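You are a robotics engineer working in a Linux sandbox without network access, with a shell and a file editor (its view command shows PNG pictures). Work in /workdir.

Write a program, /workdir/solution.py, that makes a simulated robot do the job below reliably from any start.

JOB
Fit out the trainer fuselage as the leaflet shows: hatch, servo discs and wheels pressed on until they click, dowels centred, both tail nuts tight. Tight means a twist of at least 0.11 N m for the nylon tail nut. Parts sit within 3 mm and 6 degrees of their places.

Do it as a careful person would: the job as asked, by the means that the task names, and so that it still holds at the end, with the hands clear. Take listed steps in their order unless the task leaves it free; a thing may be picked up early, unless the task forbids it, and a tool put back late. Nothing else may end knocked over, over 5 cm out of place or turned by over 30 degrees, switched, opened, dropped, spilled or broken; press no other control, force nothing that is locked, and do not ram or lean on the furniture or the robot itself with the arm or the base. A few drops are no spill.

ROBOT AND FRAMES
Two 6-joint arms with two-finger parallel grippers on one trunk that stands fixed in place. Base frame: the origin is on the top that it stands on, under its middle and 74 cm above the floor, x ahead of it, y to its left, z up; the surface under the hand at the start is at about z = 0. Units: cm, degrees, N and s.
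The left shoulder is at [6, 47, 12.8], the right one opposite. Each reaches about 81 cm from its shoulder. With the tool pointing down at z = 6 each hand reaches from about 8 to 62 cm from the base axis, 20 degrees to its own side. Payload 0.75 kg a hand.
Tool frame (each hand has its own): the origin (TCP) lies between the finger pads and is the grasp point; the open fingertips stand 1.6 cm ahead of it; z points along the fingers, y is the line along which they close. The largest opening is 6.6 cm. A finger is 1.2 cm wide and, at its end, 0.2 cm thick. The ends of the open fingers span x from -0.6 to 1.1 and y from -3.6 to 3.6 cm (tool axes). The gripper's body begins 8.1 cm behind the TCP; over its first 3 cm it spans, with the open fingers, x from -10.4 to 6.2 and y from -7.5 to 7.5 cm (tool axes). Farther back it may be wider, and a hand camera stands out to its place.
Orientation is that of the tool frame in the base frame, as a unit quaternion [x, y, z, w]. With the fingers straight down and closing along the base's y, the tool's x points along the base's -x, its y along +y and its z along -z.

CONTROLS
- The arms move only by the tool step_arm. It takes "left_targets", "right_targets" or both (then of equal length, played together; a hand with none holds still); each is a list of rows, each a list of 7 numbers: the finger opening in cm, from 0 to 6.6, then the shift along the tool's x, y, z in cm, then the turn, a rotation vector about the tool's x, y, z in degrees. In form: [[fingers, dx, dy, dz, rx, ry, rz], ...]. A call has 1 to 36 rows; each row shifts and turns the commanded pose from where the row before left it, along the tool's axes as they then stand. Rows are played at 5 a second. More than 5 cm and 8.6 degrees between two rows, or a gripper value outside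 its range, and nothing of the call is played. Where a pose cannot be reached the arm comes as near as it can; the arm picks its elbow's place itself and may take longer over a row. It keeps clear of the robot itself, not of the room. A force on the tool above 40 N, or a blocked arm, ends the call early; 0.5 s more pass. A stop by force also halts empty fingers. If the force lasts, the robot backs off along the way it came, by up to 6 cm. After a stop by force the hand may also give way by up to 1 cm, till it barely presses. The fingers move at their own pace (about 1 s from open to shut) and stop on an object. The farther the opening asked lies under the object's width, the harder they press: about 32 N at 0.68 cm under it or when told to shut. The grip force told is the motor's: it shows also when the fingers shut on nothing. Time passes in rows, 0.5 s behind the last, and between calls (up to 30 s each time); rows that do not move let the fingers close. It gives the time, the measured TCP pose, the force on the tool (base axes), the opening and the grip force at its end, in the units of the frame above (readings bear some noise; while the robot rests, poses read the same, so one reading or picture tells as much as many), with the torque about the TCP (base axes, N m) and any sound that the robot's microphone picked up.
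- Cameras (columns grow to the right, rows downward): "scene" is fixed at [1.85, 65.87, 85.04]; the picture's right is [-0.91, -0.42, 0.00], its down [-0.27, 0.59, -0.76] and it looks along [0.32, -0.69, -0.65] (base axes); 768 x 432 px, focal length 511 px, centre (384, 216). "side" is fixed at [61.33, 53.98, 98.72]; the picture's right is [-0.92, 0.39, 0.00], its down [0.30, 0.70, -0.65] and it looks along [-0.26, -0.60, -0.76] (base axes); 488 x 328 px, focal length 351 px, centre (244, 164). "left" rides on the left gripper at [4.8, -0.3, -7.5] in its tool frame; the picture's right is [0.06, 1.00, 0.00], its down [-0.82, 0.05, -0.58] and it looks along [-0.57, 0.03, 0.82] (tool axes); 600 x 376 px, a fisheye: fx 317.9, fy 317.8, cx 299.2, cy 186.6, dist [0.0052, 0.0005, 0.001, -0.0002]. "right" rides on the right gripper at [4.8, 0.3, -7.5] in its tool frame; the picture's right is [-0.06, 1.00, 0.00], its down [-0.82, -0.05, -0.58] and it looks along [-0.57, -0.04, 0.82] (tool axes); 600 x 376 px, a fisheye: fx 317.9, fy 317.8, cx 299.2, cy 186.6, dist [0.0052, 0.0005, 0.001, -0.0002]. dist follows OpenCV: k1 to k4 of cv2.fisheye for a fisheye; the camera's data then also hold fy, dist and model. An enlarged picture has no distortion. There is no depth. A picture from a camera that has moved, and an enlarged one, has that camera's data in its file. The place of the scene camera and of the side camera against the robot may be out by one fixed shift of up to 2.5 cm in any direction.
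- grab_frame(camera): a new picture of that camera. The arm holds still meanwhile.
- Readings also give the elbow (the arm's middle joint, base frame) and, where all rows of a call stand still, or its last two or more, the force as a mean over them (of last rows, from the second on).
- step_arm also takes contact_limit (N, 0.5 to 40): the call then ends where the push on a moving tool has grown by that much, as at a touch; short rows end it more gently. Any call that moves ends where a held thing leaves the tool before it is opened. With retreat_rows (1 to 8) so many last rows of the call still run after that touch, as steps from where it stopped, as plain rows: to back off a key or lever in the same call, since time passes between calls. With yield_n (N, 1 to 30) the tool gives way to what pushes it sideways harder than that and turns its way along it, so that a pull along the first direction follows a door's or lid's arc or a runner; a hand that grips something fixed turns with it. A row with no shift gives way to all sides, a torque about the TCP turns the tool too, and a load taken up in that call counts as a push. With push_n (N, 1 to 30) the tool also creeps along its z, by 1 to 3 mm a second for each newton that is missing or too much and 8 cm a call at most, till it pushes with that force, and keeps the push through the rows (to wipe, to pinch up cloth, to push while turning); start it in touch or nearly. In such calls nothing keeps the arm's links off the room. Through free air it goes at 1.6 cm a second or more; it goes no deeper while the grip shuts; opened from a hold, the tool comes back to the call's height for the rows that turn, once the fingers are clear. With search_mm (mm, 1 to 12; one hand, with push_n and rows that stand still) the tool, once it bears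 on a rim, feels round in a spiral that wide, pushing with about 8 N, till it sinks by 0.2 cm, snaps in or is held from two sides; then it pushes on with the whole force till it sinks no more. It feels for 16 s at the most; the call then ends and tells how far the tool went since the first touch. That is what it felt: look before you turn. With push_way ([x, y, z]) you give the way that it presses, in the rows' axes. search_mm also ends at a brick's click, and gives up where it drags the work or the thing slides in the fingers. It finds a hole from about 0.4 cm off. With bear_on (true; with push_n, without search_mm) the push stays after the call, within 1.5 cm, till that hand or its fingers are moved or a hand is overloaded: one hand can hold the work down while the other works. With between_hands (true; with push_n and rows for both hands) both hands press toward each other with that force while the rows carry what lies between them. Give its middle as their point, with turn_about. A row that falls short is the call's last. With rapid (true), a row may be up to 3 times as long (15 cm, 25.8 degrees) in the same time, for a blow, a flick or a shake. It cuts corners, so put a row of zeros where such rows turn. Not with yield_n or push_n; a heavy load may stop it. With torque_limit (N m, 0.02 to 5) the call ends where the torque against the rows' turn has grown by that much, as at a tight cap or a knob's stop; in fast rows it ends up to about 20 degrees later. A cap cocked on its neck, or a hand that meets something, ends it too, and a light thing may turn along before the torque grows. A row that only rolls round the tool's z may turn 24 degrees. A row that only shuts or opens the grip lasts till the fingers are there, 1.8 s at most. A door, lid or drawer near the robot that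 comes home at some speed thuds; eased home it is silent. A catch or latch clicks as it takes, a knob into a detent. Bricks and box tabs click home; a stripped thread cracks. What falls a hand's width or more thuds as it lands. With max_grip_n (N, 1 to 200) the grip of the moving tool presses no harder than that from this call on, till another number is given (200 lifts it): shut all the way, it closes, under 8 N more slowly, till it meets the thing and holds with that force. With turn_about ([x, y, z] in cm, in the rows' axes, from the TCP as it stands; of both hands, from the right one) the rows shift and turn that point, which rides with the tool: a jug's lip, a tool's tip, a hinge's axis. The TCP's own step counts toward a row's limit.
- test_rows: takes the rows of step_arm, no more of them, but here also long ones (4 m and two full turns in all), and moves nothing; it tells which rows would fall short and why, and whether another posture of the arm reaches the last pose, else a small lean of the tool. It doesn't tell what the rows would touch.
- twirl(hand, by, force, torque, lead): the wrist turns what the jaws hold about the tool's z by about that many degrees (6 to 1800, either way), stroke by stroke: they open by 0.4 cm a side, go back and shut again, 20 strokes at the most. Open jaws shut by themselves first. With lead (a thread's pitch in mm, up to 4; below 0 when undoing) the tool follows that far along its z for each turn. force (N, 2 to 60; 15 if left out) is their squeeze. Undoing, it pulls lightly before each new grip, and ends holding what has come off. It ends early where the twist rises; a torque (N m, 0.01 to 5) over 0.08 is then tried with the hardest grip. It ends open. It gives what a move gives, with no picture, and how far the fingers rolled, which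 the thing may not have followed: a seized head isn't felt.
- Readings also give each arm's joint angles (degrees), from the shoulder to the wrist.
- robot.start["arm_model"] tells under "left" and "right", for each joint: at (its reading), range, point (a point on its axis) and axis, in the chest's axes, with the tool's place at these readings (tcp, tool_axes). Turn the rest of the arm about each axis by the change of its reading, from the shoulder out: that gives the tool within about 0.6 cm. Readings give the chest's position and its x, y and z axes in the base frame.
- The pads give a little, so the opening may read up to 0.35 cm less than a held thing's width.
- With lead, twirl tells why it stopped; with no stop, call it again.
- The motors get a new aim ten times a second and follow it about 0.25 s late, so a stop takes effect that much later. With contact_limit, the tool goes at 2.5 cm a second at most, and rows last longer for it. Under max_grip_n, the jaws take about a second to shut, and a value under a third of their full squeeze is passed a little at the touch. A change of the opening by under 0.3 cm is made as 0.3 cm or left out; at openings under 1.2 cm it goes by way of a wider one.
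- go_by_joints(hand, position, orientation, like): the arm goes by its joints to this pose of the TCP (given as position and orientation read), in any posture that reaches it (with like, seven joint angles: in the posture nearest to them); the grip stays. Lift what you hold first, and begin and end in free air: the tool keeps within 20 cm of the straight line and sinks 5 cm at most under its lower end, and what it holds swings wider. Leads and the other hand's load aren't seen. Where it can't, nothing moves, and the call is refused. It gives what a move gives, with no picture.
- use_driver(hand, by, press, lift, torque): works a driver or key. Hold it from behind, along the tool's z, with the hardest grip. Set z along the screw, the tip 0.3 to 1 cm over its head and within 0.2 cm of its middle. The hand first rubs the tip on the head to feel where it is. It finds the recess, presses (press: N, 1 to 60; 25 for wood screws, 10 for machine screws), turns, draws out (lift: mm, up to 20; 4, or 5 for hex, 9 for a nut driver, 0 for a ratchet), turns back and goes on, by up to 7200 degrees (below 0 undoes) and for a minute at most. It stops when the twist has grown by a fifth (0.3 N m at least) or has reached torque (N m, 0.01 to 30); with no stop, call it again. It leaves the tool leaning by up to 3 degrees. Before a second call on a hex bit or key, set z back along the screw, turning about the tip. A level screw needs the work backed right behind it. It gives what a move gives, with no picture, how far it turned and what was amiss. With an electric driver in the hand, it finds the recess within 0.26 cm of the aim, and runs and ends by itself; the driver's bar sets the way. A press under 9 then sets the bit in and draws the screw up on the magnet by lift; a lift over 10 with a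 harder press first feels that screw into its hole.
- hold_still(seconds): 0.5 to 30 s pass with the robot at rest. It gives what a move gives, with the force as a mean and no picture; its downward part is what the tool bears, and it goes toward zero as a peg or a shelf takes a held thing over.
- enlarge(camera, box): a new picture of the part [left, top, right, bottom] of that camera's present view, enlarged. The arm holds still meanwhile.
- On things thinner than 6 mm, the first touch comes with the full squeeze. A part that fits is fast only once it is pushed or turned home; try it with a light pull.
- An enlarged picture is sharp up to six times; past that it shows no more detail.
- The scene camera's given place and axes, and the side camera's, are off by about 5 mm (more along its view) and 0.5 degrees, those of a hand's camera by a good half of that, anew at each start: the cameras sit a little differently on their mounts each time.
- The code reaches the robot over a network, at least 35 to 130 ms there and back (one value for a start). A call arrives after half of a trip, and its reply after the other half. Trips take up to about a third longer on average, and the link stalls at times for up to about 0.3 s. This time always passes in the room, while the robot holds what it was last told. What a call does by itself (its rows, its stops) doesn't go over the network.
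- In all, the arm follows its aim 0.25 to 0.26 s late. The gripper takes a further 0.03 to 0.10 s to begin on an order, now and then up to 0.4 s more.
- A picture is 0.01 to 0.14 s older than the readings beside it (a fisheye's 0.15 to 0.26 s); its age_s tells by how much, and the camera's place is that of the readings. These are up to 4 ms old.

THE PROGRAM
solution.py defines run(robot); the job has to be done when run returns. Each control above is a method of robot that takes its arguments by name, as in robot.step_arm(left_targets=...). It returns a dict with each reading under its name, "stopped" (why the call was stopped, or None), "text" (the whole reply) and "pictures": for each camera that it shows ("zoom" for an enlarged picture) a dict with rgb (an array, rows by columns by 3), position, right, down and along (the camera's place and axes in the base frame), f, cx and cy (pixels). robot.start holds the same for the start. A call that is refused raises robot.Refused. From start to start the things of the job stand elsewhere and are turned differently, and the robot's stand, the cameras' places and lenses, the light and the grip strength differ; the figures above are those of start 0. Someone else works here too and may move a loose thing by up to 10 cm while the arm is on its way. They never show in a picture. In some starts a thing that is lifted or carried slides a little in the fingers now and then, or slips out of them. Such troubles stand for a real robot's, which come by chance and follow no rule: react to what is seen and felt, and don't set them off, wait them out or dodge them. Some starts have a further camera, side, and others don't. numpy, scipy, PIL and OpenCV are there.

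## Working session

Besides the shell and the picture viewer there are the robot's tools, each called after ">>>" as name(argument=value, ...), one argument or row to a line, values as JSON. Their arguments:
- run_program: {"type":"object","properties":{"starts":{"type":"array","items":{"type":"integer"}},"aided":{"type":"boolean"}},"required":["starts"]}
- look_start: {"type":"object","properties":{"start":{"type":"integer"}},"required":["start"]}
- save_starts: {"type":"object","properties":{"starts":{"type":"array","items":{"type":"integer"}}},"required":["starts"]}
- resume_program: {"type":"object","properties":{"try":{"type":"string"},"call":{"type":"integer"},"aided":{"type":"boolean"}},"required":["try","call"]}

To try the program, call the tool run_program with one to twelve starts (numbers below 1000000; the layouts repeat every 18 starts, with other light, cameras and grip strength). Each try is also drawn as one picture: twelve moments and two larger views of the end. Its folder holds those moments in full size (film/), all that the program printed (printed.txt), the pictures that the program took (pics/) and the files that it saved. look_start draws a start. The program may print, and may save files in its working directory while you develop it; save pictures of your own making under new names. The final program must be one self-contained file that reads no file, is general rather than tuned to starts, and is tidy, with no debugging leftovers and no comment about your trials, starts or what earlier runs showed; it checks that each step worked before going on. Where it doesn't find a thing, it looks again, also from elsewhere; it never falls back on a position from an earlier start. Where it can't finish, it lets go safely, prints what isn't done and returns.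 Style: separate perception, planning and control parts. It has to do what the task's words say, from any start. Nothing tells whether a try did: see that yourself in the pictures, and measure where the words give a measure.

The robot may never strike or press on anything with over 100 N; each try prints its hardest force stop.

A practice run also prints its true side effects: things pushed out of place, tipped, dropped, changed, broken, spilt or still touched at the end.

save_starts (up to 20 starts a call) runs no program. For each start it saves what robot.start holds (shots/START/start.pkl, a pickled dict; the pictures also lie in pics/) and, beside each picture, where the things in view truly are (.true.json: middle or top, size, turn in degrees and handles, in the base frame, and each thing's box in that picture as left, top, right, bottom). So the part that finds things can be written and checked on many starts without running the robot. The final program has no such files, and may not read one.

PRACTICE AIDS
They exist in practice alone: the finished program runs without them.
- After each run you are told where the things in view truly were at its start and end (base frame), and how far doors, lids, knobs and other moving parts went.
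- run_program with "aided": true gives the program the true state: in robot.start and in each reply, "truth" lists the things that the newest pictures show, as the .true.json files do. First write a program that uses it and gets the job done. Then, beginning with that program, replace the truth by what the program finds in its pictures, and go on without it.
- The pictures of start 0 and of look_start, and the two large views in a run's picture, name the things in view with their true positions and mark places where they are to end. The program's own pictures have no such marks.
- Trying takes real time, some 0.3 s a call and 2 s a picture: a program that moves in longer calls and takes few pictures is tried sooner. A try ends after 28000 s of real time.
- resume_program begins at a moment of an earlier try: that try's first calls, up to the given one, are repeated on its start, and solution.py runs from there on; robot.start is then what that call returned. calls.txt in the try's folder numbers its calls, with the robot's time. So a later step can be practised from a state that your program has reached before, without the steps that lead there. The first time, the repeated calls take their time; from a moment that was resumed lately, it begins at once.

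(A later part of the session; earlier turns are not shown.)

>>> run_program(
  starts=[6,1,13,17,4,5,7,8,10,11,12,15],
  aided=true,
)

```text
start 6: the program ran to its end; ended at 399 s after 235 calls; force stops 0; side effects: none; picture: runs/025_start6/film.png
truly, at the start (base frame, cm): fuel tank middle [32.0, 37.6, 1.9], turned -78.0 degrees; receiver pack middle [17.4, -8.9, 1.4], turned -101.0 degrees; radio receiver middle [27.6, -7.3, 0.9], turned -89.0 degrees; tray servo middle [17.9, -14.4, 2.1], turned -104.0 degrees; tray servo middle [21.2, -22.6, 2.1], turned -60.0 degrees; tray servo middle [32.6, -36.6, 2.1], turned -114.0 degrees; wing dowel middle [24.4, 3.7, 1.9], turned -111.0 degrees; wing dowel middle [23.3, 0.7, 1.9], turned -111.0 degrees; tailplane middle [33.8, -53.5, 2.1], turned -96.0 degrees; tail fin middle [53.6, 25.9, 5.6], turned -53.0 degrees; tank hatch middle [20.4, 15.3, 1.1], turned -107.0 degrees; servo disc middle [27.0, -14.3, 0.5], turned -83.0 degrees; servo disc middle [28.9, -22.4, 0.5], turned -95.0 degrees; servo disc middle [28.3, -27.5, 0.5], turned -74.0 degrees; nylon tail nut middle [21.8, -32.2, 0.6], turned -119.0 degrees; nylon tail nut middle [25.7, -42.2, 0.6], turned -99.0 degrees
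truly, at the end (base frame, cm): fuel tank middle [32.0, 37.6, 1.9], turned -78.0 degrees; receiver pack middle [17.4, -8.9, 1.4], turned -101.0 degrees; radio receiver middle [27.6, -7.3, 0.9], turned -89.0 degrees; tray servo middle [17.9, -14.4, 2.1], turned -104.0 degrees; tray servo middle [21.2, -22.6, 2.1], turned -60.0 degrees; tray servo middle [32.6, -36.6, 2.1], turned -114.0 degrees; wing dowel middle [24.4, 3.7, 1.9], turned -111.0 degrees; wing dowel middle [23.3, 0.7, 1.9], turned -111.0 degrees; tailplane middle [38.9, -37.6, 13.6], turned -90.0 degrees; tail fin middle [39.0, -38.1, 19.5], turned -91.0 degrees; tank hatch middle [20.4, 15.3, 1.1], turned -107.0 degrees; servo disc middle [27.0, -14.3, 0.5], turned -83.0 degrees; servo disc middle [28.9, -22.4, 0.5], turned -95.0 degrees; servo disc middle [28.3, -27.5, 0.5], turned -74.0 degrees; nylon tail nut middle [35.7, -37.8, 15.3], turned 48.0 degrees; nylon tail nut middle [42.3, -37.8, 15.3], turned -174.0 degrees
dragged from [-71.13   5.2    2.14] -6.36
dragged to [-70.59   5.16   2.18] -6.96
dragged from [-70.62   5.14   2.15] -7.25
dragged to [-68.5    4.97   2.15] -7.03
left tail nut FAILED there is no room to turn it
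right tail nut FAILED there is no room to turn it
real 650 cpu 79

start 1: the program ran to its end; ended at 253 s after 121 calls; force stops 0; side effects: none; picture: runs/025_start1/film.png
truly, at the start (base frame, cm): fuel tank middle [25.5, 26.7, 1.9], turned -122.0 degrees; receiver pack middle [18.5, -21.0, 1.4], turned -85.0 degrees; radio receiver middle [25.7, -14.0, 0.9], turned -60.0 degrees; tray servo middle [17.4, -25.6, 2.1], turned -89.0 degrees; tray servo middle [17.3, -31.3, 2.1], turned -109.0 degrees; tray servo middle [32.3, -46.6, 2.1], turned -75.0 degrees; wing dowel middle [26.5, -3.6, 1.9], turned -77.0 degrees; wing dowel middle [27.2, -6.8, 1.9], turned -77.0 degrees; tailplane middle [24.1, -63.4, 2.1], turned -84.0 degrees; tail fin middle [57.0, 17.5, 5.6], turned -86.0 degrees; tank hatch middle [22.3, 12.1, 1.1], turned -99.0 degrees; servo disc middle [23.7, -25.6, 0.5], turned -88.0 degrees; servo disc middle [28.6, -30.9, 0.5], turned -103.0 degrees; servo disc middle [28.3, -36.7, 0.5], turned -122.0 degrees; nylon tail nut middle [20.4, -42.1, 0.6], turned -71.0 degrees; nylon tail nut middle [18.0, -53.1, 0.6], turned -68.0 degrees
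truly, at the end (base frame, cm): fuel tank middle [25.5, 26.7, 1.9], turned -122.0 degrees; receiver pack middle [18.5, -21.0, 1.4], turned -85.0 degrees; radio receiver middle [25.7, -14.0, 0.9], turned -60.0 degrees; tray servo middle [17.4, -25.6, 2.1], turned -89.0 degrees; tray servo middle [17.3, -31.3, 2.1], turned -109.0 degrees; tray servo middle [32.3, -46.6, 2.1], turned -75.0 degrees; wing dowel middle [26.5, -3.6, 1.9], turned -77.0 degrees; wing dowel middle [27.2, -6.8, 1.9], turned -77.0 degrees; tailplane middle [24.4, -60.4, 2.1], turned -94.0 degrees; tail fin middle [57.0, 17.5, 5.6], turned -86.0 degrees; tank hatch middle [22.3, 12.1, 1.1], turned -99.0 degrees; servo disc middle [23.7, -25.6, 0.5], turned -88.0 degrees; servo disc middle [28.6, -30.9, 0.5], turned -103.0 degrees; servo disc middle [28.3, -36.7, 0.5], turned -122.0 degrees; nylon tail nut middle [20.4, -42.1, 0.6], turned -71.0 degrees; nylon tail nut middle [18.0, -53.1, 0.6], turned -68.0 degrees
dragged from [-71.05  14.78   2.12] 5.45
dragged to [-69.87  14.94   2.06] 4.38
dragged from [-70.3   14.75   2.14] 4.34
dragged to [-69.9   14.95   2.11] 3.25
dragged from [-69.99  14.72   2.13] 3.12
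dragged to [-69.16  14.86   2.11] 1.89
dragged from [-69.22  14.64   2.1 ] 1.77
dragged to [-68.56  14.85   2.09] -0.35
dragged from [-68.68  14.65   2.08] -0.44
dragged to [-68.19  14.82   2.06] -2.26
dragged from [-68.3   14.66   2.07] -2.36
dragged to [-67.86  14.85   2.07] -3.78
tailplane TROUBLE out of reach at [-67.86  14.85   2.07] from [-67.86  14.85   2.07]
real 472 cpu 64

start 13: the program ran to its end; ended at 529 s after 344 calls; force stops 0; side effects: none; picture: runs/025_start13/film.png
truly, at the start (base frame, cm): fuel tank middle [28.9, 31.2, 1.9], turned -95.0 degrees; receiver pack middle [20.7, -8.5, 1.4], turned -95.0 degrees; radio receiver middle [28.3, -7.8, 0.9], turned -73.0 degrees; tray servo middle [22.7, -14.8, 2.1], turned -85.0 degrees; tray servo middle [17.2, -24.2, 2.1], turned -90.0 degrees; tray servo middle [14.2, -17.3, 2.1], turned -93.0 degrees; wing dowel middle [26.7, 5.4, 1.9], turned -110.0 degrees; wing dowel middle [25.6, 2.4, 1.9], turned -110.0 degrees; tailplane middle [41.3, -49.9, 2.1], turned -122.0 degrees; tail fin middle [55.0, 29.5, 5.6], turned -86.0 degrees; tank hatch middle [12.7, 7.8, 1.1], turned -103.0 degrees; servo disc middle [29.9, -16.5, 0.5], turned -80.0 degrees; servo disc middle [26.1, -23.1, 0.5], turned -64.0 degrees; servo disc middle [28.9, -30.7, 0.5], turned -83.0 degrees; nylon tail nut middle [23.8, -36.2, 0.6], turned -73.0 degrees; nylon tail nut middle [15.2, -27.8, 0.6], turned -71.0 degrees
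truly, at the end (base frame, cm): fuel tank middle [28.9, 31.2, 1.9], turned -95.0 degrees; receiver pack middle [20.7, -8.5, 1.4], turned -95.0 degrees; radio receiver middle [28.3, -7.8, 0.9], turned -73.0 degrees; tray servo middle [22.7, -14.8, 2.1], turned -85.0 degrees; tray servo middle [17.2, -24.2, 2.1], turned -90.0 degrees; tray servo middle [14.2, -17.3, 2.1], turned -93.0 degrees; wing dowel middle [26.7, 5.4, 1.9], turned -110.0 degrees; wing dowel middle [25.6, 2.4, 1.9], turned -110.0 degrees; tailplane middle [39.1, -37.6, 13.6], turned -90.0 degrees; tail fin middle [39.1, -38.0, 19.5], turned -90.0 degrees; tank hatch middle [12.7, 7.8, 1.1], turned -103.0 degrees; servo disc middle [29.9, -16.5, 0.5], turned -80.0 degrees; servo disc middle [26.1, -23.1, 0.5], turned -64.0 degrees; servo disc middle [28.9, -30.7, 0.5], turned -83.0 degrees; nylon tail nut middle [42.3, -37.8, 15.3], turned 119.0 degrees; nylon tail nut middle [35.7, -37.8, 15.3], turned 3.0 degrees
dragged from [-67.58  -2.09   2.12] -31.96
dragged to [-68.62  -2.54   2.16] -27.62
dragged from [-68.44  -2.26   2.13] -27.46
dragged to [-69.25  -2.64   2.16] -23.44
fin TROUBLE it is not in the hand as it was at [ 12.03 -16.2    5.78] from [ 12.03 -16.2    5.78]
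fin TROUBLE it is not where it was at [-27.21  31.52   5.64] from [-27.21  31.52   5.64]
fin NOT SEATED
fin NOT SEATED
left tail nut FAILED there is no room to turn it
right tail nut FAILED there is no room to turn it
real 914 cpu 90

start 17: the program ran to its end; ended at 316 s after 178 calls; force stops 0; side effects: none; picture: runs/025_start17/film.png
truly, at the start (base frame, cm): fuel tank middle [35.6, 25.6, 1.9], turned -85.0 degrees; receiver pack middle [24.8, -15.0, 1.4], turned -83.0 degrees; radio receiver middle [33.8, -9.1, 0.9], turned -91.0 degrees; tray servo middle [23.5, -21.4, 2.1], turned -90.0 degrees; tray servo middle [26.2, -26.1, 2.1], turned -67.0 degrees; tray servo middle [15.4, -23.9, 2.1], turned -75.0 degrees; wing dowel middle [26.5, -0.7, 1.9], turned -96.0 degrees; wing dowel middle [26.1, -3.8, 1.9], turned -96.0 degrees; tailplane middle [46.4, -51.3, 2.1], turned -111.0 degrees; tail fin middle [57.8, 21.6, 5.6], turned -69.0 degrees; tank hatch middle [22.6, 12.3, 1.1], turned -89.0 degrees; servo disc middle [34.8, -19.8, 0.5], turned -92.0 degrees; servo disc middle [34.2, -25.3, 0.5], turned -114.0 degrees; servo disc middle [24.3, -31.1, 0.5], turned -106.0 degrees; nylon tail nut middle [30.2, -46.5, 0.6], turned -70.0 degrees; nylon tail nut middle [24.6, -37.9, 0.6], turned -91.0 degrees
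truly, at the end (base frame, cm): fuel tank middle [35.6, 25.6, 1.9], turned -85.0 degrees; receiver pack middle [24.8, -15.0, 1.4], turned -83.0 degrees; radio receiver middle [33.8, -9.1, 0.9], turned -91.0 degrees; tray servo middle [23.5, -21.4, 2.1], turned -90.0 degrees; tray servo middle [26.2, -26.1, 2.1], turned -67.0 degrees; tray servo middle [15.4, -23.9, 2.1], turned -75.0 degrees; wing dowel middle [26.5, -0.7, 1.9], turned -96.0 degrees; wing dowel middle [26.1, -3.8, 1.9], turned -96.0 degrees; tailplane middle [44.0, -42.6, 13.6], turned -90.0 degrees; tail fin middle [43.9, -43.1, 19.5], turned -90.0 degrees; tank hatch middle [22.6, 12.3, 1.1], turned -89.0 degrees; servo disc middle [34.8, -19.8, 0.5], turned -92.0 degrees; servo disc middle [34.2, -25.3, 0.5], turned -114.0 degrees; servo disc middle [24.3, -31.1, 0.5], turned -106.0 degrees; nylon tail nut middle [40.7, -42.8, 15.3], turned 92.0 degrees; nylon tail nut middle [47.3, -42.8, 15.3], turned -132.0 degrees
fin TROUBLE it is not where it was at [  9.11 -13.81   5.62] from [  9.11 -13.81   5.62]
left tail nut FAILED there is no room to turn it
right tail nut FAILED there is no room to turn it
real 573 cpu 69

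start 4: the program ran to its end; ended at 55 s after 27 calls; force stops 0; side effects: none; picture: runs/025_start4/film.png
truly, at the start (base frame, cm): fuel tank middle [36.5, 19.7, 1.9], turned -116.0 degrees; receiver pack middle [26.5, -25.9, 1.4], turned -78.0 degrees; radio receiver middle [33.8, -26.2, 0.9], turned -117.0 degrees; tray servo middle [20.4, -30.7, 2.1], turned -92.0 degrees; tray servo middle [24.5, -38.1, 2.1], turned -82.0 degrees; tray servo middle [25.4, -44.4, 2.1], turned -77.0 degrees; wing dowel middle [32.8, -11.0, 1.9], turned -94.0 degrees; wing dowel middle [32.5, -14.2, 1.9], turned -94.0 degrees; tailplane middle [26.7, -62.8, 2.1], turned -97.0 degrees; tail fin middle [61.1, 8.6, 5.6], turned -111.0 degrees; tank hatch middle [19.9, -6.6, 1.1], turned -95.0 degrees; servo disc middle [34.3, -32.0, 0.5], turned -74.0 degrees; servo disc middle [28.3, -30.8, 0.5], turned -93.0 degrees; servo disc middle [34.3, -42.5, 0.5], turned -113.0 degrees; nylon tail nut middle [33.9, -51.9, 0.6], turned -122.0 degrees; nylon tail nut middle [25.7, -54.9, 0.6], turned -96.0 degrees
truly, at the end (base frame, cm): fuel tank middle [36.5, 19.7, 1.9], turned -116.0 degrees; receiver pack middle [26.5, -25.9, 1.4], turned -78.0 degrees; radio receiver middle [33.8, -26.2, 0.9], turned -117.0 degrees; tray servo middle [20.4, -30.7, 2.1], turned -92.0 degrees; tray servo middle [24.5, -38.1, 2.1], turned -82.0 degrees; tray servo middle [25.4, -44.4, 2.1], turned -77.0 degrees; wing dowel middle [32.8, -11.0, 1.9], turned -94.0 degrees; wing dowel middle [32.5, -14.2, 1.9], turned -94.0 degrees; tailplane middle [26.7, -62.8, 2.1], turned -97.0 degrees; tail fin middle [61.1, 8.6, 5.6], turned -111.0 degrees; tank hatch middle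 [19.9, -6.6, 1.1], turned -95.0 degrees; servo disc middle [34.3, -32.0, 0.5], turned -74.0 degrees; servo disc middle [28.3, -30.8, 0.5], turned -93.0 degrees; servo disc middle [34.3, -42.5, 0.5], turned -113.0 degrees; nylon tail nut middle [33.9, -51.9, 0.6], turned -122.0 degrees; nylon tail nut middle [25.7, -54.9, 0.6], turned -96.0 degrees
Traceback (most recent call last):
  File "solution.py", line 2087, in run
    globals().get("experiment", _run)(Counted(robot))
    ~~~~~~~~~~~~~~~~~~~~~~~~~~~~~~~~~^^^^^^^^^^^^^^^^
  File "solution.py", line 2110, in experiment
    try: job.do_step(SEATS[i])
         ~~~~~~~~~~~^^^^^^^^^^
  File "solution.py", line 1981, in do_step
    thing = self.fit_part(seat)
  File "solution.py", line 2070, in _checked
    checkpoint(job, seat.name)
    ~~~~~~~~~~^^^^^^^^^^^^^^^^
  File "solution.py", line 2062, in checkpoint
    p.dump(job)
    ~~~~~~^^^^^
AttributeError: Can't get local object 'experiment.<locals>.forced'

real 210 cpu 46

start 5: the program ran to its end; ended at 1590 s after 1056 calls; force stops 0; side effects: none; picture: runs/025_start5/film.png
truly, at the start (base frame, cm): fuel tank middle [33.4, 28.2, 1.9], turned -104.0 degrees; receiver pack middle [23.6, -14.4, 1.4], turned -74.0 degrees; radio receiver middle [32.0, -6.6, 0.9], turned -90.0 degrees; tray servo middle [26.2, -22.4, 2.1], turned -62.0 degrees; tray servo middle [25.2, -28.9, 2.1], turned -89.0 degrees; tray servo middle [34.9, -39.5, 2.1], turned -116.0 degrees; wing dowel middle [32.4, 0.5, 1.9], turned -90.0 degrees; wing dowel middle [32.5, -2.7, 1.9], turned -90.0 degrees; tailplane middle [28.6, -52.2, 2.1], turned -88.0 degrees; tail fin middle [57.8, 25.6, 5.6], turned -93.0 degrees; tank hatch middle [31.0, 12.9, 1.1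], turned -103.0 degrees; servo disc middle [32.7, -19.7, 0.5], turned -78.0 degrees; servo disc middle [34.8, -24.4, 0.5], turned -100.0 degrees; servo disc middle [33.1, -34.3, 0.5], turned -89.0 degrees; nylon tail nut middle [18.8, -34.2, 0.6], turned -85.0 degrees; nylon tail nut middle [22.9, -37.5, 0.6], turned -80.0 degrees
truly, at the end (base frame, cm): fuel tank middle [44.0, 6.3, 10.1], turned -90.0 degrees; receiver pack middle [44.0, -3.5, 11.0], turned -90.0 degrees; radio receiver middle [44.0, -8.4, 11.5], turned -90.0 degrees; tray servo middle [44.0, -17.4, 10.9], turned -90.0 degrees; tray servo middle [18.4, -22.3, 1.0], turned -88.0 degrees; tray servo middle [44.0, -21.8, 10.9], turned -90.0 degrees; wing dowel middle [32.4, 0.5, 1.9], turned -90.0 degrees; wing dowel middle [32.5, -2.7, 1.9], turned -90.0 degrees; tailplane middle [28.6, -52.2, 2.1], turned -88.0 degrees; tail fin middle [57.8, 25.6, 5.6], turned -93.0 degrees; tank hatch middle [44.0, 6.3, 13.7], turned -90.0 degrees; servo disc middle [31.6, -19.2, 0.5], turned -74.0 degrees; servo disc middle [34.8, -24.4, 0.5], turned -100.0 degrees; servo disc middle [45.6, -11.5, 11.9], turned -18.0 degrees; nylon tail nut middle [18.8, -34.2, 0.6], turned -85.0 degrees; nylon tail nut middle [22.9, -37.5, 0.6], turned -80.0 degrees
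tank TROUBLE it is not where it was at [15.61 10.55  1.76] from [15.61 10.55  1.76]
servo disc 1 TROUBLE it is not in the hand as it was at [-46.69  11.06   0.18] from [-46.69  11.06   0.18]
TROUBLE in putting back it slipped out of the fingers
servo disc 1 TROUBLE it does not go in at [-31.94  11.42   0.12] from [-31.94  11.42   0.12]
servo disc 1 TROUBLE it does not go in at [-31.76  11.72   0.15] from [-31.76  11.72   0.15]
servo disc 1 TROUBLE it does not go in at [-31.67  12.06   0.17] from [-31.67  12.06   0.17]
servo disc 1 TROUBLE it does not go in at [-31.73  12.03   0.16] from [-31.73  12.03   0.16]
servo disc 1 TROUBLE it does not go in at [-31.76  12.24   0.14] from [-31.76  12.24   0.14]
on.py", line 1313, in grip_costs
    costs = self.costs(room, tools, np.repeat([opening(grip) for grip in grips], len(poses)), least)
  File "solution.py", line 1305, in costs
    gaps[index] = room.hand_gap(tool, openings[index], gaps[index])
                  ~~~~~~~~~~~~~^^^^^^^^^^^^^^^^^^^^^^^^^^^^^^^^^^^^
  File "solution.py", line 1087, in hand_gap
    return self.gap(moved_balls(tool, BODY_BALLS), self.gap(moved_balls(tool, hand_balls(opening)), most))
                                                   ~~~~~~~~^^^^^^^^^^^^^^^^^^^^^^^^^^^^^^^^^^^^^^^^^^^^^^
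  File "solution.py", line 1076, in gap
    beyond = np.maximum(self.low[index] - points, points - self.high[index])
TimeoutError

real 2006 cpu 144

start 7: the program ran to its end; ended at 1612 s after 999 calls; force stops 0; side effects: fu dowel1 is still touched; picture: runs/025_start7/film.png
truly, at the start (base frame, cm): fuel tank middle [32.1, 28.3, 1.9], turned -109.0 degrees; receiver pack middle [20.7, -13.3, 1.4], turned -118.0 degrees; radio receiver middle [28.6, -15.2, 0.9], turned -88.0 degrees; tray servo middle [18.6, -22.6, 2.1], turned -99.0 degrees; tray servo middle [17.9, -27.1, 2.1], turned -90.0 degrees; tray servo middle [27.6, -39.4, 2.1], turned -87.0 degrees; wing dowel middle [25.6, -2.3, 1.9], turned -99.0 degrees; wing dowel middle [25.1, -5.5, 1.9], turned -99.0 degrees; tailplane middle [41.1, -54.2, 2.1], turned -111.0 degrees; tail fin middle [51.9, 17.9, 5.6], turned -76.0 degrees; tank hatch middle [26.4, 8.6, 1.1], turned -104.0 degrees; servo disc middle [30.4, -22.0, 0.5], turned -95.0 degrees; servo disc middle [24.7, -26.0, 0.5], turned -99.0 degrees; servo disc middle [23.3, -33.7, 0.5], turned -86.0 degrees; nylon tail nut middle [16.2, -32.6, 0.6], turned -115.0 degrees; nylon tail nut middle [22.0, -44.0, 0.6], turned -122.0 degrees
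truly, at the end (base frame, cm): fuel tank middle [39.0, 6.4, 10.1], turned -90.0 degrees; receiver pack middle [39.0, -3.5, 11.0], turned -90.0 degrees; radio receiver middle [39.0, -8.5, 11.5], turned -90.0 degrees; tray servo middle [39.0, -13.0, 10.9], turned -90.0 degrees; tray servo middle [20.6, -27.9, 1.0], turned 76.0 degrees; tray servo middle [39.0, -17.3, 10.9], turned -90.0 degrees; wing dowel middle [25.6, -2.6, 1.9], turned -97.0 degrees; wing dowel middle [36.3, -0.9, 12.1], turned -85.0 degrees; tailplane middle [41.1, -54.2, 2.1], turned -111.0 degrees; tail fin middle [51.9, 17.9, 5.6], turned -76.0 degrees; tank hatch middle [39.0, 6.2, 13.7], turned -90.0 degrees; servo disc middle [30.8, -19.5, 0.5], turned -101.0 degrees; servo disc middle [38.0, -13.0, 13.1], turned 66.0 degrees; servo disc middle [38.0, -17.3, 13.1], turned 34.0 degrees; nylon tail nut middle [16.2, -32.6, 0.6], turned -115.0 degrees; nylon tail nut middle [22.0, -44.0, 0.6], turned -122.0 degrees
t was at [-39.25  18.59   2.04] from [-39.25  18.59   2.04]
servo 3 TROUBLE it is not where it was at [-39.26  18.6    2.01] from [-39.26  18.6    2.01]
servo 3 FAILED it was not found
servo disc 3 TROUBLE it is not in the hand as it was at [-34.49   8.67   0.51] from [-34.49   8.67   0.51]
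servo disc 3 TROUBLE it is not in the hand as it was at [-34.36   8.78   0.47] from [-34.36   8.78   0.47]
servo disc 3 TROUBLE it is not in the hand as it was at [-34.21   8.79   0.44] from [-34.21   8.79   0.44]
servo disc 3 TROUBLE it is not in the hand as it was at [-34.01   8.86   0.45] from [-34.01   8.86   0.45]
servo disc 3 TROUBLE it is not in the hand as it was at [-33.9    8.94   0.46] from [-33.9    8.94   0.46]
TROUBLE in putting back it is not in the hand as it was
servo disc 3 TROUBLE it is not in the hand as it was at [-34.3    9.42   0.47] from [-34.3    9.42   0.47]
TROUBLE in putting back it is not in the hand as it was
servo disc 3 TROUBLE it is not in the hand as it was at [-33.27   8.94   0.47] from [-33.27   8.94   0.47]
TROUBLE in putting back it is not in the hand as it was
servo disc 3 TROUBLE it is not in the hand as it was at [-33.12   8.97   0.46] from [-33.12   8.97   0.46]
TROUBLE in putting back it is not in the hand as it was
servo disc 3 TROUBLE it does not go in at [-32.18   8.36   0.45] from [-32.18   8.36   0.45]
servo disc 3 FAILED it would not go into its place
front dowel TROUBLE stopped (right hand): the arm was blocked; the commanded pose is now the measured one at [-17.98  13.91   1.8 ] from [-17.98  13.91   1.8 ]
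front dowel TROUBLE it is not in the hand as it was at [-17.98  14.17   1.78] from [-17.98  14.17   1.78]
front dowel TROUBLE it is not in the hand as it was at [-17.91  14.59   1.82] from [-17.91  14.59   1.82]
ne 597, in <genexpr>
    outlines = [o for o in (Outline(p, scene, count) for p in pictures) if len(o.points)]
                            ~~~~~~~^^^^^^^^^^^^^^^^^
  File "solution.py", line 474, in __init__
    depth, paint, face = (np.array(np.split(a, 3)) for a in cast(solids, rays))
                                                            ~~~~^^^^^^^^^^^^^^
  File "solution.py", line 262, in cast
    entries = np.where(slope < 0, crossing, -np.inf)
    @array_function_from_c_func_and_dispatcher(_multiarray_umath.where)
    
TimeoutError

real 2001 cpu 206

start 8: the program ran to its end; ended at 1466 s after 1142 calls; force stops 1, the hardest at 45 N; side effects: none; picture: runs/025_start8/film.png
truly, at the start (base frame, cm): fuel tank middle [31.2, 38.2, 1.9], turned -79.0 degrees; receiver pack middle [16.7, -8.1, 1.4], turned -97.0 degrees; radio receiver middle [25.3, -10.5, 0.9], turned -75.0 degrees; tray servo middle [20.1, -16.6, 2.1], turned -115.0 degrees; tray servo middle [16.5, -22.5, 2.1], turned -87.0 degrees; tray servo middle [27.4, -36.6, 2.1], turned -67.0 degrees; wing dowel middle [24.1, 2.6, 1.9], turned -82.0 degrees; wing dowel middle [24.5, -0.6, 1.9], turned -82.0 degrees; tailplane middle [30.9, -51.8, 2.1], turned -96.0 degrees; tail fin middle [43.4, 37.6, 5.6], turned -93.0 degrees; tank hatch middle [27.9, 15.3, 1.1], turned -104.0 degrees; servo disc middle [27.7, -17.2, 0.5], turned -97.0 degrees; servo disc middle [25.3, -22.2, 0.5], turned -60.0 degrees; servo disc middle [26.9, -27.8, 0.5], turned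 -99.0 degrees; nylon tail nut middle [29.7, -41.5, 0.6], turned -60.0 degrees; nylon tail nut middle [7.4, -26.2, 0.6], turned -83.0 degrees
truly, at the end (base frame, cm): fuel tank middle [39.0, 11.2, 10.1], turned -90.0 degrees; receiver pack middle [39.0, 1.5, 11.0], turned -90.0 degrees; radio receiver middle [39.0, -3.5, 11.5], turned -90.0 degrees; tray servo middle [39.0, -8.0, 10.9], turned -90.0 degrees; tray servo middle [39.0, -12.4, 10.9], turned -90.0 degrees; tray servo middle [39.0, -16.8, 10.9], turned -91.0 degrees; wing dowel middle [36.7, 4.2, 12.0], turned -87.0 degrees; wing dowel middle [25.2, -4.9, 0.3], turned -60.0 degrees; tailplane middle [30.9, -51.8, 2.1], turned -96.0 degrees; tail fin middle [43.4, 37.6, 5.6], turned -93.0 degrees; tank hatch middle [39.0, 11.3, 13.8], turned -89.0 degrees; servo disc middle [38.0, -16.8, 13.1], turned 113.0 degrees; servo disc middle [38.0, -8.0, 13.1], turned 106.0 degrees; servo disc middle [38.0, -12.4, 13.1], turned -100.0 degrees; nylon tail nut middle [29.7, -41.5, 0.6], turned -60.0 degrees; nylon tail nut middle [7.4, -26.2, 0.6], turned -83.0 degrees
hatch TROUBLE it is not where it was at [-2.23 11.16  1.08] from [-2.23 11.16  1.08]
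front dowel TROUBLE stopped (left hand): the force on the tool passed its limit at 45 N (the readings are from after the stop); the commanded pose is now the measured one at [-18.11  14.38   1.84] from [-18.11  14.38   1.84]
TROUBLE in putting back it is not in the hand as it was
front dowel TROUBLE stopped (left hand): the arm was blocked; the commanded pose is now the measured one at [-14.6   14.84   1.85] from [-14.6   14.84   1.85]
front dowel NOT SEATED
front dowel TROUBLE it is not where it was at [-13.21   1.39  11.83] from [-13.21   1.39  11.83]
front dowel TROUBLE the fingers missed it at [-22.76  14.81   1.81] from [-22.76  14.81   1.81]
front dowel TROUBLE it is not where it was at [  3.04 -14.26   1.87] from [  3.04 -14.26   1.87]
front dowel FAILED no grip reaches both the part and its place
rear dowel FAILED no grip reaches both the part and its place
right wheel TROUBLE stopped in row 4 (left hand): the held thing left the tool; the commanded pose is now the measured one at [ -9.65 -10.82   3.77] from [14.43 18.32  2.77]
right wheel TROUBLE it does not go in at [22.78 15.98  2.84] from [22.78 15.98  2.84]
right wheel TROUBLE it is not where it was at [24.58 15.03  3.08] from [24.58 15.03  3.08]
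right wheel TROUBLE it does not go in at [23.1  15.5   2.83] from [23.1  15.5   2.83]
right wheel TROUBLE it does not go in at [23.17 15.47  2.77] from [23.17 15.47  2.77]
right wheel TROUBLE it does not go in at [22.87 15.46  2.76] from [22.87 15.46  2.76]
on.py", line 1313, in grip_costs
    costs = self.costs(room, tools, np.repeat([opening(grip) for grip in grips], len(poses)), least)
  File "solution.py", line 1305, in costs
    gaps[index] = room.hand_gap(tool, openings[index], gaps[index])
                  ~~~~~~~~~~~~~^^^^^^^^^^^^^^^^^^^^^^^^^^^^^^^^^^^^
  File "solution.py", line 1087, in hand_gap
    return self.gap(moved_balls(tool, BODY_BALLS), self.gap(moved_balls(tool, hand_balls(opening)), most))
                                                   ~~~~~~~~^^^^^^^^^^^^^^^^^^^^^^^^^^^^^^^^^^^^^^^^^^^^^^
  File "solution.py", line 1076, in gap
    beyond = np.maximum(self.low[index] - points, points - self.high[index])
TimeoutError

real 2021 cpu 141

start 10: the program ran to its end; ended at 1565 s after 1180 calls; force stops 4, the hardest at 51 N; side effects: fu dowel0 is still touched; picture: runs/025_start10/film.png
truly, at the start (base frame, cm): fuel tank middle [32.1, 26.6, 1.9], turned -93.0 degrees; receiver pack middle [25.4, -16.3, 1.4], turned -86.0 degrees; radio receiver middle [34.1, -13.4, 0.9], turned -77.0 degrees; tray servo middle [27.8, -22.0, 2.1], turned -99.0 degrees; tray servo middle [20.5, -23.0, 2.1], turned -57.0 degrees; tray servo middle [26.1, -32.1, 2.1], turned -87.0 degrees; wing dowel middle [28.7, 0.6, 1.9], turned -66.0 degrees; wing dowel middle [30.0, -2.4, 1.9], turned -66.0 degrees; tailplane middle [47.3, -52.2, 2.1], turned -96.0 degrees; tail fin middle [44.0, 24.2, 5.6], turned -115.0 degrees; tank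 hatch middle [29.4, 12.8, 1.1], turned -99.0 degrees; servo disc middle [35.3, -21.9, 0.5], turned -85.0 degrees; servo disc middle [33.8, -27.6, 0.5], turned -73.0 degrees; servo disc middle [34.2, -38.2, 0.5], turned -104.0 degrees; nylon tail nut middle [24.8, -37.5, 0.6], turned -99.0 degrees; nylon tail nut middle [20.4, -45.7, 0.6], turned -69.0 degrees
truly, at the end (base frame, cm): fuel tank middle [44.0, 6.3, 10.1], turned -90.0 degrees; receiver pack middle [44.0, -3.5, 11.0], turned -91.0 degrees; radio receiver middle [44.0, -8.5, 11.5], turned -90.0 degrees; tray servo middle [44.0, -13.0, 10.9], turned -90.0 degrees; tray servo middle [44.1, -21.7, 10.9], turned -90.0 degrees; tray servo middle [44.0, -17.3, 10.9], turned -90.0 degrees; wing dowel middle [33.5, -25.1, 12.2], turned 84.0 degrees; wing dowel middle [42.4, -0.7, 12.4], turned 91.0 degrees; tailplane middle [47.3, -52.2, 2.1], turned -96.0 degrees; tail fin middle [44.0, 24.2, 5.6], turned -115.0 degrees; tank hatch middle [44.0, 6.3, 13.7], turned -90.0 degrees; servo disc middle [43.1, -21.7, 13.1], turned 10.0 degrees; servo disc middle [43.0, -13.0, 13.1], turned -46.0 degrees; servo disc middle [43.0, -17.3, 13.1], turned -89.0 degrees; nylon tail nut middle [24.8, -37.5, 0.6], turned -99.0 degrees; nylon tail nut middle [20.4, -45.7, 0.6], turned -69.0 degrees
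 stop); the commanded pose is now the measured one at [-14.83  13.92   1.86] from [-14.83  13.92   1.86]
front dowel TROUBLE it is not where it was at [  4.66 -16.45   1.84] from [  4.66 -16.45   1.84]
front dowel NOT SEATED
front dowel TROUBLE it is not in the hand as it was at [-13.63   1.99  11.89] from [-13.63   1.99  11.89]
front dowel TROUBLE it is not where it was at [  6.04 -11.09   1.83] from [  6.04 -11.09   1.83]
front dowel TROUBLE it is not where it was at [  6.9  -16.91   1.77] from [  6.9  -16.91   1.77]
front dowel TROUBLE stopped (right hand): the arm was blocked; the commanded pose is now the measured one at [-11.85  15.17   1.85] from [-11.85  15.17   1.85]
front dowel TROUBLE it is not in the hand as it was at [-11.71  15.18   1.84] from [-11.71  15.18   1.84]
front dowel FAILED it would not go into its place
rear dowel TROUBLE it is not in the hand as it was at [-12.26  16.39   1.89] from [-12.26  16.39   1.89]
TROUBLE in putting back stopped in row 1 (right hand): the force on the tool passed its limit at 45 N (the readings are from after the stop); the commanded pose is now the measured one
rear dowel TROUBLE the fingers missed it at [-13.71  16.78   1.83] from [-13.71  16.78   1.83]
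rear dowel TROUBLE it is not in the hand as it was at [-13.02  15.34   1.87] from [-13.02  15.34   1.87]
rear dowel TROUBLE stopped (right hand): the force on the tool passed its limit at 48 N (the readings are from after the stop); the commanded pose is now the measured one at [-12.87  15.4    1.86] from [-12.87  15.4    1.86]
rear dowel TROUBLE stopped (right hand): the force on the tool passed its limit at 51 N (the readings are from after the stop); the commanded pose is now the measured one at [-12.88  15.49   1.85] from [-12.88  15.49   1.85]
s)]
                            ~~~~~~~^^^^^^^^^^^^^^^^^
  File "solution.py", line 474, in __init__
    depth, paint, face = (np.array(np.split(a, 3)) for a in cast(solids, rays))
                                                            ~~~~^^^^^^^^^^^^^^
  File "solution.py", line 265, in cast
    hit = (entry < np.where(slope > 0, crossing, np.inf).min(1)) & (entry > 0) & (entry < depth[near])
                   ~~~~~~~~^^^^^^^^^^^^^^^^^^^^^^^^^^^^^
    @array_function_from_c_func_and_dispatcher(_multiarray_umath.where)
    
TimeoutError

real 2021 cpu 166

start 11: the program ran to its end; ended at 1500 s after 1216 calls; force stops 0; side effects: none; picture: runs/025_start11/film.png
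truly, at the start (base frame, cm): fuel tank middle [39.0, 22.7, 1.9], turned -89.0 degrees; receiver pack middle [21.3, -16.3, 1.4], turned -87.0 degrees; radio receiver middle [33.4, -10.7, 0.9], turned -75.0 degrees; tray servo middle [21.2, -22.2, 2.1], turned -92.0 degrees; tray servo middle [20.8, -28.2, 2.1], turned -94.0 degrees; tray servo middle [21.7, -34.1, 2.1], turned -72.0 degrees; wing dowel middle [27.7, -2.6, 1.9], turned -83.0 degrees; wing dowel middle [28.1, -5.8, 1.9], turned -83.0 degrees; tailplane middle [41.2, -48.6, 2.1], turned -114.0 degrees; tail fin middle [54.2, 22.3, 5.6], turned -88.0 degrees; tank hatch middle [19.1, 12.0, 1.1], turned -77.0 degrees; servo disc middle [29.0, -17.5, 0.5], turned -111.0 degrees; servo disc middle [28.3, -25.8, 0.5], turned -104.0 degrees; servo disc middle [27.5, -31.6, 0.5], turned -104.0 degrees; nylon tail nut middle [35.2, -30.9, 0.6], turned -113.0 degrees; nylon tail nut middle [19.4, -41.2, 0.6], turned -58.0 degrees
truly, at the end (base frame, cm): fuel tank middle [44.0, 6.3, 10.1], turned -90.0 degrees; receiver pack middle [44.0, -3.5, 11.0], turned -91.0 degrees; radio receiver middle [44.0, -8.4, 11.5], turned -90.0 degrees; tray servo middle [44.0, -12.9, 10.9], turned -90.0 degrees; tray servo middle [44.0, -17.4, 10.9], turned -90.0 degrees; tray servo middle [44.0, -21.7, 10.9], turned -90.0 degrees; wing dowel middle [43.4, -0.6, 12.6], turned 102.0 degrees; wing dowel middle [41.0, -25.1, 12.0], turned 88.0 degrees; tailplane middle [41.2, -48.6, 2.1], turned -114.0 degrees; tail fin middle [54.2, 22.3, 5.6], turned -88.0 degrees; tank hatch middle [44.0, 6.3, 13.7], turned -90.0 degrees; servo disc middle [43.0, -21.7, 13.1], turned -125.0 degrees; servo disc middle [43.0, -17.4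, 13.1], turned 122.0 degrees; servo disc middle [43.0, -12.9, 13.1], turned 167.0 degrees; nylon tail nut middle [35.2, -30.9, 0.6], turned -113.0 degrees; nylon tail nut middle [19.4, -41.2, 0.6], turned -58.0 degrees
front dowel TROUBLE it is not in the hand as it was at [-18.27  15.75   1.79] from [-18.27  15.75   1.79]
front dowel TROUBLE it is not in the hand as it was at [-15.33  16.29   1.83] from [-15.33  16.29   1.83]
front dowel TROUBLE it is not in the hand as it was at [-15.65  16.53   1.82] from [-15.65  16.53   1.82]
front dowel TROUBLE stopped (right hand): the arm was blocked; the commanded pose is now the measured one at [-15.67  16.39   1.82] from [-15.67  16.39   1.82]
front dowel NOT SEATED
front dowel TROUBLE it slipped out of the fingers at [-13.38   2.66  14.38] from [-13.49   2.69  11.62]
front dowel TROUBLE out of reach at [-19.26  15.67   1.88] from [-19.26  15.67   1.88]
front dowel FAILED no grip reaches both the part and its place
rear dowel TROUBLE it slipped out of the fingers at [-37.04   1.56  13.12] from [-19.27  15.75   1.79]
rear dowel FAILED it was not found
right wheel TROUBLE stopped in row 9 (left hand): the arm was blocked; the commanded pose is now the measured one at [ -9.59 -10.75   3.91] from [12.26 14.83  2.72]
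right wheel TROUBLE it does not go in at [20.75 15.66  2.73] from [20.75 15.66  2.73]
right wheel TROUBLE out of reach at [20.77 15.62  2.71] from [20.77 15.62  2.71]
TROUBLE in putting back out of reach
ool, openings[index], gaps[index])
                  ~~~~~~~~~~~~~^^^^^^^^^^^^^^^^^^^^^^^^^^^^^^^^^^^^
  File "solution.py", line 1087, in hand_gap
    return self.gap(moved_balls(tool, BODY_BALLS), self.gap(moved_balls(tool, hand_balls(opening)), most))
                                                   ~~~~~~~~^^^^^^^^^^^^^^^^^^^^^^^^^^^^^^^^^^^^^^^^^^^^^^
  File "solution.py", line 1082, in gap
    distance = (points[near] @ planes[:, :3].T + planes[:, 3]).max(1)
    return umr_maximum(a, axis, None, out, keepdims, initial, where)
TimeoutError

real 2051 cpu 164

start 12: the program ran to its end; ended at 1605 s after 1112 calls; force stops 1, the hardest at 40 N; side effects: fu disc1 on the floor; fu dowel1 is still touched; picture: runs/025_start12/film.png
truly, at the start (base frame, cm): fuel tank middle [34.3, 29.7, 1.9], turned -101.0 degrees; receiver pack middle [25.4, -14.2, 1.4], turned -89.0 degrees; radio receiver middle [33.0, -16.0, 0.9], turned -74.0 degrees; tray servo middle [24.6, -19.6, 2.1], turned -100.0 degrees; tray servo middle [26.0, -25.7, 2.1], turned -68.0 degrees; tray servo middle [35.2, -40.7, 2.1], turned -55.0 degrees; wing dowel middle [30.1, 2.4, 1.9], turned -77.0 degrees; wing dowel middle [30.8, -0.7, 1.9], turned -77.0 degrees; tailplane middle [45.8, -49.9, 2.1], turned -93.0 degrees; tail fin middle [55.1, 26.8, 5.6], turned -91.0 degrees; tank hatch middle [17.1, 4.7, 1.1], turned -92.0 degrees; servo disc middle [34.5, -22.5, 0.5], turned -88.0 degrees; servo disc middle [33.5, -27.1, 0.5], turned -90.0 degrees;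 servo disc middle [26.6, -31.9, 0.5], turned -77.0 degrees; nylon tail nut middle [24.0, -38.5, 0.6], turned -99.0 degrees; nylon tail nut middle [21.8, -48.3, 0.6], turned -80.0 degrees
truly, at the end (base frame, cm): fuel tank middle [44.0, 6.3, 10.1], turned -90.0 degrees; receiver pack middle [44.0, -3.5, 11.0], turned -90.0 degrees; radio receiver middle [44.0, -8.5, 11.5], turned -90.0 degrees; tray servo middle [44.0, -13.0, 10.9], turned -89.0 degrees; tray servo middle [44.0, -17.4, 10.9], turned -90.0 degrees; tray servo middle [44.0, -21.8, 10.9], turned -90.0 degrees; wing dowel middle [31.8, 2.4, 1.9], turned -80.0 degrees; wing dowel middle [44.3, -0.9, 12.1], turned -89.0 degrees; tailplane middle [45.8, -49.9, 2.1], turned -93.0 degrees; tail fin middle [55.1, 26.8, 5.6], turned -91.0 degrees; tank hatch middle [44.0, 6.3, 13.7], turned -90.0 degrees; servo disc middle [43.0, -17.4, 13.1], turned -92.0 degrees; servo disc middle [-63.6, 24.3, -73.5], turned 180.0 degrees; servo disc middle [43.0, -13.0, 13.1], turned -105.0 degrees; nylon tail nut middle [24.0, -38.5, 0.6], turned -99.0 degrees; nylon tail nut middle [21.8, -48.3, 0.6], turned -80.0 degrees
servo disc 2 TROUBLE stopped in row 9 (right hand): the force on the tool passed its limit at 40 N (the readings are from after the stop); the commanded pose is now the measured one at [-39.52  10.61   0.36] from [-39.52  10.61   0.36]
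TROUBLE in putting back it slipped out of the fingers
servo disc 2 TROUBLE it is not in the hand as it was at [-34.95   9.58   0.45] from [-34.95   9.58   0.45]
servo disc 2 TROUBLE it is not in the hand as it was at [-34.84   9.41   0.53] from [-34.84   9.41   0.53]
TROUBLE in putting back it is not in the hand as it was
servo disc 2 TROUBLE it is not in the hand as it was at [-34.23   9.61   0.47] from [-34.23   9.61   0.47]
TROUBLE in putting back it is not in the hand as it was
servo disc 2 TROUBLE it is not in the hand as it was at [-34.87   9.67   0.49] from [-34.87   9.67   0.49]
TROUBLE in putting back it is not in the hand as it was
servo disc 3 FAILED it was not found
front dowel TROUBLE it is not in the hand as it was at [-10.15  13.77   1.75] from [-10.15  13.77   1.75]
front dowel TROUBLE stopped (right hand): the arm was blocked; the commanded pose is now the measured one at [-13.43  12.76   1.85] from [-13.43  12.76   1.85]
front dowel TROUBLE it is not in the hand as it was at [-13.55  12.8    1.79] from [-13.55  12.8    1.79]
front dowel TROUBLE stopped (right hand): the arm was blocked; the commanded pose is now the measured one at [-12.77  12.78   1.75] from [-12.77  12.78   1.75]
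ne 597, in <genexpr>
    outlines = [o for o in (Outline(p, scene, count) for p in pictures) if len(o.points)]
                            ~~~~~~~^^^^^^^^^^^^^^^^^
  File "solution.py", line 474, in __init__
    depth, paint, face = (np.array(np.split(a, 3)) for a in cast(solids, rays))
                                                            ~~~~^^^^^^^^^^^^^^
  File "solution.py", line 262, in cast
    entries = np.where(slope < 0, crossing, -np.inf)
    @array_function_from_c_func_and_dispatcher(_multiarray_umath.where)
    
TimeoutError

real 2010 cpu 149

start 15: the program ran to its end; ended at 1540 s after 1186 calls; force stops 0; side effects: none; picture: runs/025_start15/film.png
truly, at the start (base frame, cm): fuel tank middle [30.1, 28.6, 1.9], turned -99.0 degrees; receiver pack middle [21.4, -13.8, 1.4], turned -76.0 degrees; radio receiver middle [32.5, -11.8, 0.9], turned -65.0 degrees; tray servo middle [22.1, -18.9, 2.1], turned -85.0 degrees; tray servo middle [19.4, -24.8, 2.1], turned -81.0 degrees; tray servo middle [35.4, -38.1, 2.1], turned -113.0 degrees; wing dowel middle [30.5, 2.4, 1.9], turned -111.0 degrees; wing dowel middle [29.4, -0.5, 1.9], turned -111.0 degrees; tailplane middle [46.6, -52.1, 2.1], turned -60.0 degrees; tail fin middle [61.0, 23.8, 5.6], turned -84.0 degrees; tank hatch middle [24.9, 14.0, 1.1], turned -83.0 degrees; servo disc middle [31.8, -20.8, 0.5], turned -103.0 degrees; servo disc middle [32.6, -27.1, 0.5], turned -97.0 degrees; servo disc middle [25.7, -32.2, 0.5], turned -86.0 degrees; nylon tail nut middle [28.6, -36.6, 0.6], turned -80.0 degrees; nylon tail nut middle [25.4, -42.0, 0.6], turned -93.0 degrees
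truly, at the end (base frame, cm): fuel tank middle [43.9, 6.2, 10.1], turned -90.0 degrees; receiver pack middle [44.0, -3.5, 11.0], turned -90.0 degrees; radio receiver middle [44.0, -8.5, 11.5], turned -90.0 degrees; tray servo middle [44.0, -13.0, 10.9], turned -90.0 degrees; tray servo middle [44.0, -17.4, 10.9], turned -90.0 degrees; tray servo middle [44.0, -21.8, 10.9], turned -90.0 degrees; wing dowel middle [30.8, 0.4, 1.9], turned -109.0 degrees; wing dowel middle [49.3, -1.0, 11.7], turned -102.0 degrees; tailplane middle [46.6, -52.1, 2.1], turned -60.0 degrees; tail fin middle [61.0, 23.8, 5.6], turned -84.0 degrees; tank hatch middle [44.0, 6.3, 13.7], turned -90.0 degrees; servo disc middle [43.0, -17.4, 13.1], turned 79.0 degrees; servo disc middle [43.0, -13.0, 13.1], turned 80.0 degrees; servo disc middle [43.0, -21.8, 13.1], turned 46.0 degrees; nylon tail nut middle [28.6, -36.6, 0.6], turned -80.0 degrees; nylon tail nut middle [25.4, -42.0, 0.6], turned -93.0 degrees
front dowel NOT SEATED
front dowel TROUBLE it is not in the hand as it was at [-13.41   0.54  12.29] from [-13.41   0.54  12.29]
front dowel TROUBLE stopped (right hand): the arm was blocked; the commanded pose is now the measured one at [-10.25  13.56   1.66] from [-10.25  13.56   1.66]
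front dowel TROUBLE it is not in the hand as it was at [-10.18  13.6    1.81] from [-10.18  13.6    1.81]
front dowel FAILED no grip reaches both the part and its place
rear dowel FAILED no grip reaches both the part and its place
right wheel TROUBLE stopped in row 9 (left hand): the arm was blocked; the commanded pose is now the measured one at [ -9.56 -10.81   3.92] from [15.9  21.21  2.74]
right wheel TROUBLE it does not go in at [23.75 24.55  2.74] from [23.75 24.55  2.74]
right wheel TROUBLE it does not go in at [23.8  24.72  2.75] from [23.8  24.72  2.75]
right wheel TROUBLE it does not go in at [23.74 24.75  2.78] from [23.74 24.75  2.78]
right wheel TROUBLE it does not go in at [23.82 24.86  2.77] from [23.82 24.86  2.77]
n.py", line 1313, in grip_costs
    costs = self.costs(room, tools, np.repeat([opening(grip) for grip in grips], len(poses)), least)
  File "solution.py", line 1305, in costs
    gaps[index] = room.hand_gap(tool, openings[index], gaps[index])
                  ~~~~~~~~~~~~~^^^^^^^^^^^^^^^^^^^^^^^^^^^^^^^^^^^^
  File "solution.py", line 1087, in hand_gap
    return self.gap(moved_balls(tool, BODY_BALLS), self.gap(moved_balls(tool, hand_balls(opening)), most))
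           ~~~~~~~~^^^^^^^^^^^^^^^^^^^^^^^^^^^^^^^^^^^^^^^^^^^^^^^^^^^^^^^^^^^^^^^^^^^^^^^^^^^^^^^^^^^^^^^
  File "solution.py", line 1076, in gap
    beyond = np.maximum(self.low[index] - points, points - self.high[index])
TimeoutError

real 2066 cpu 153
```

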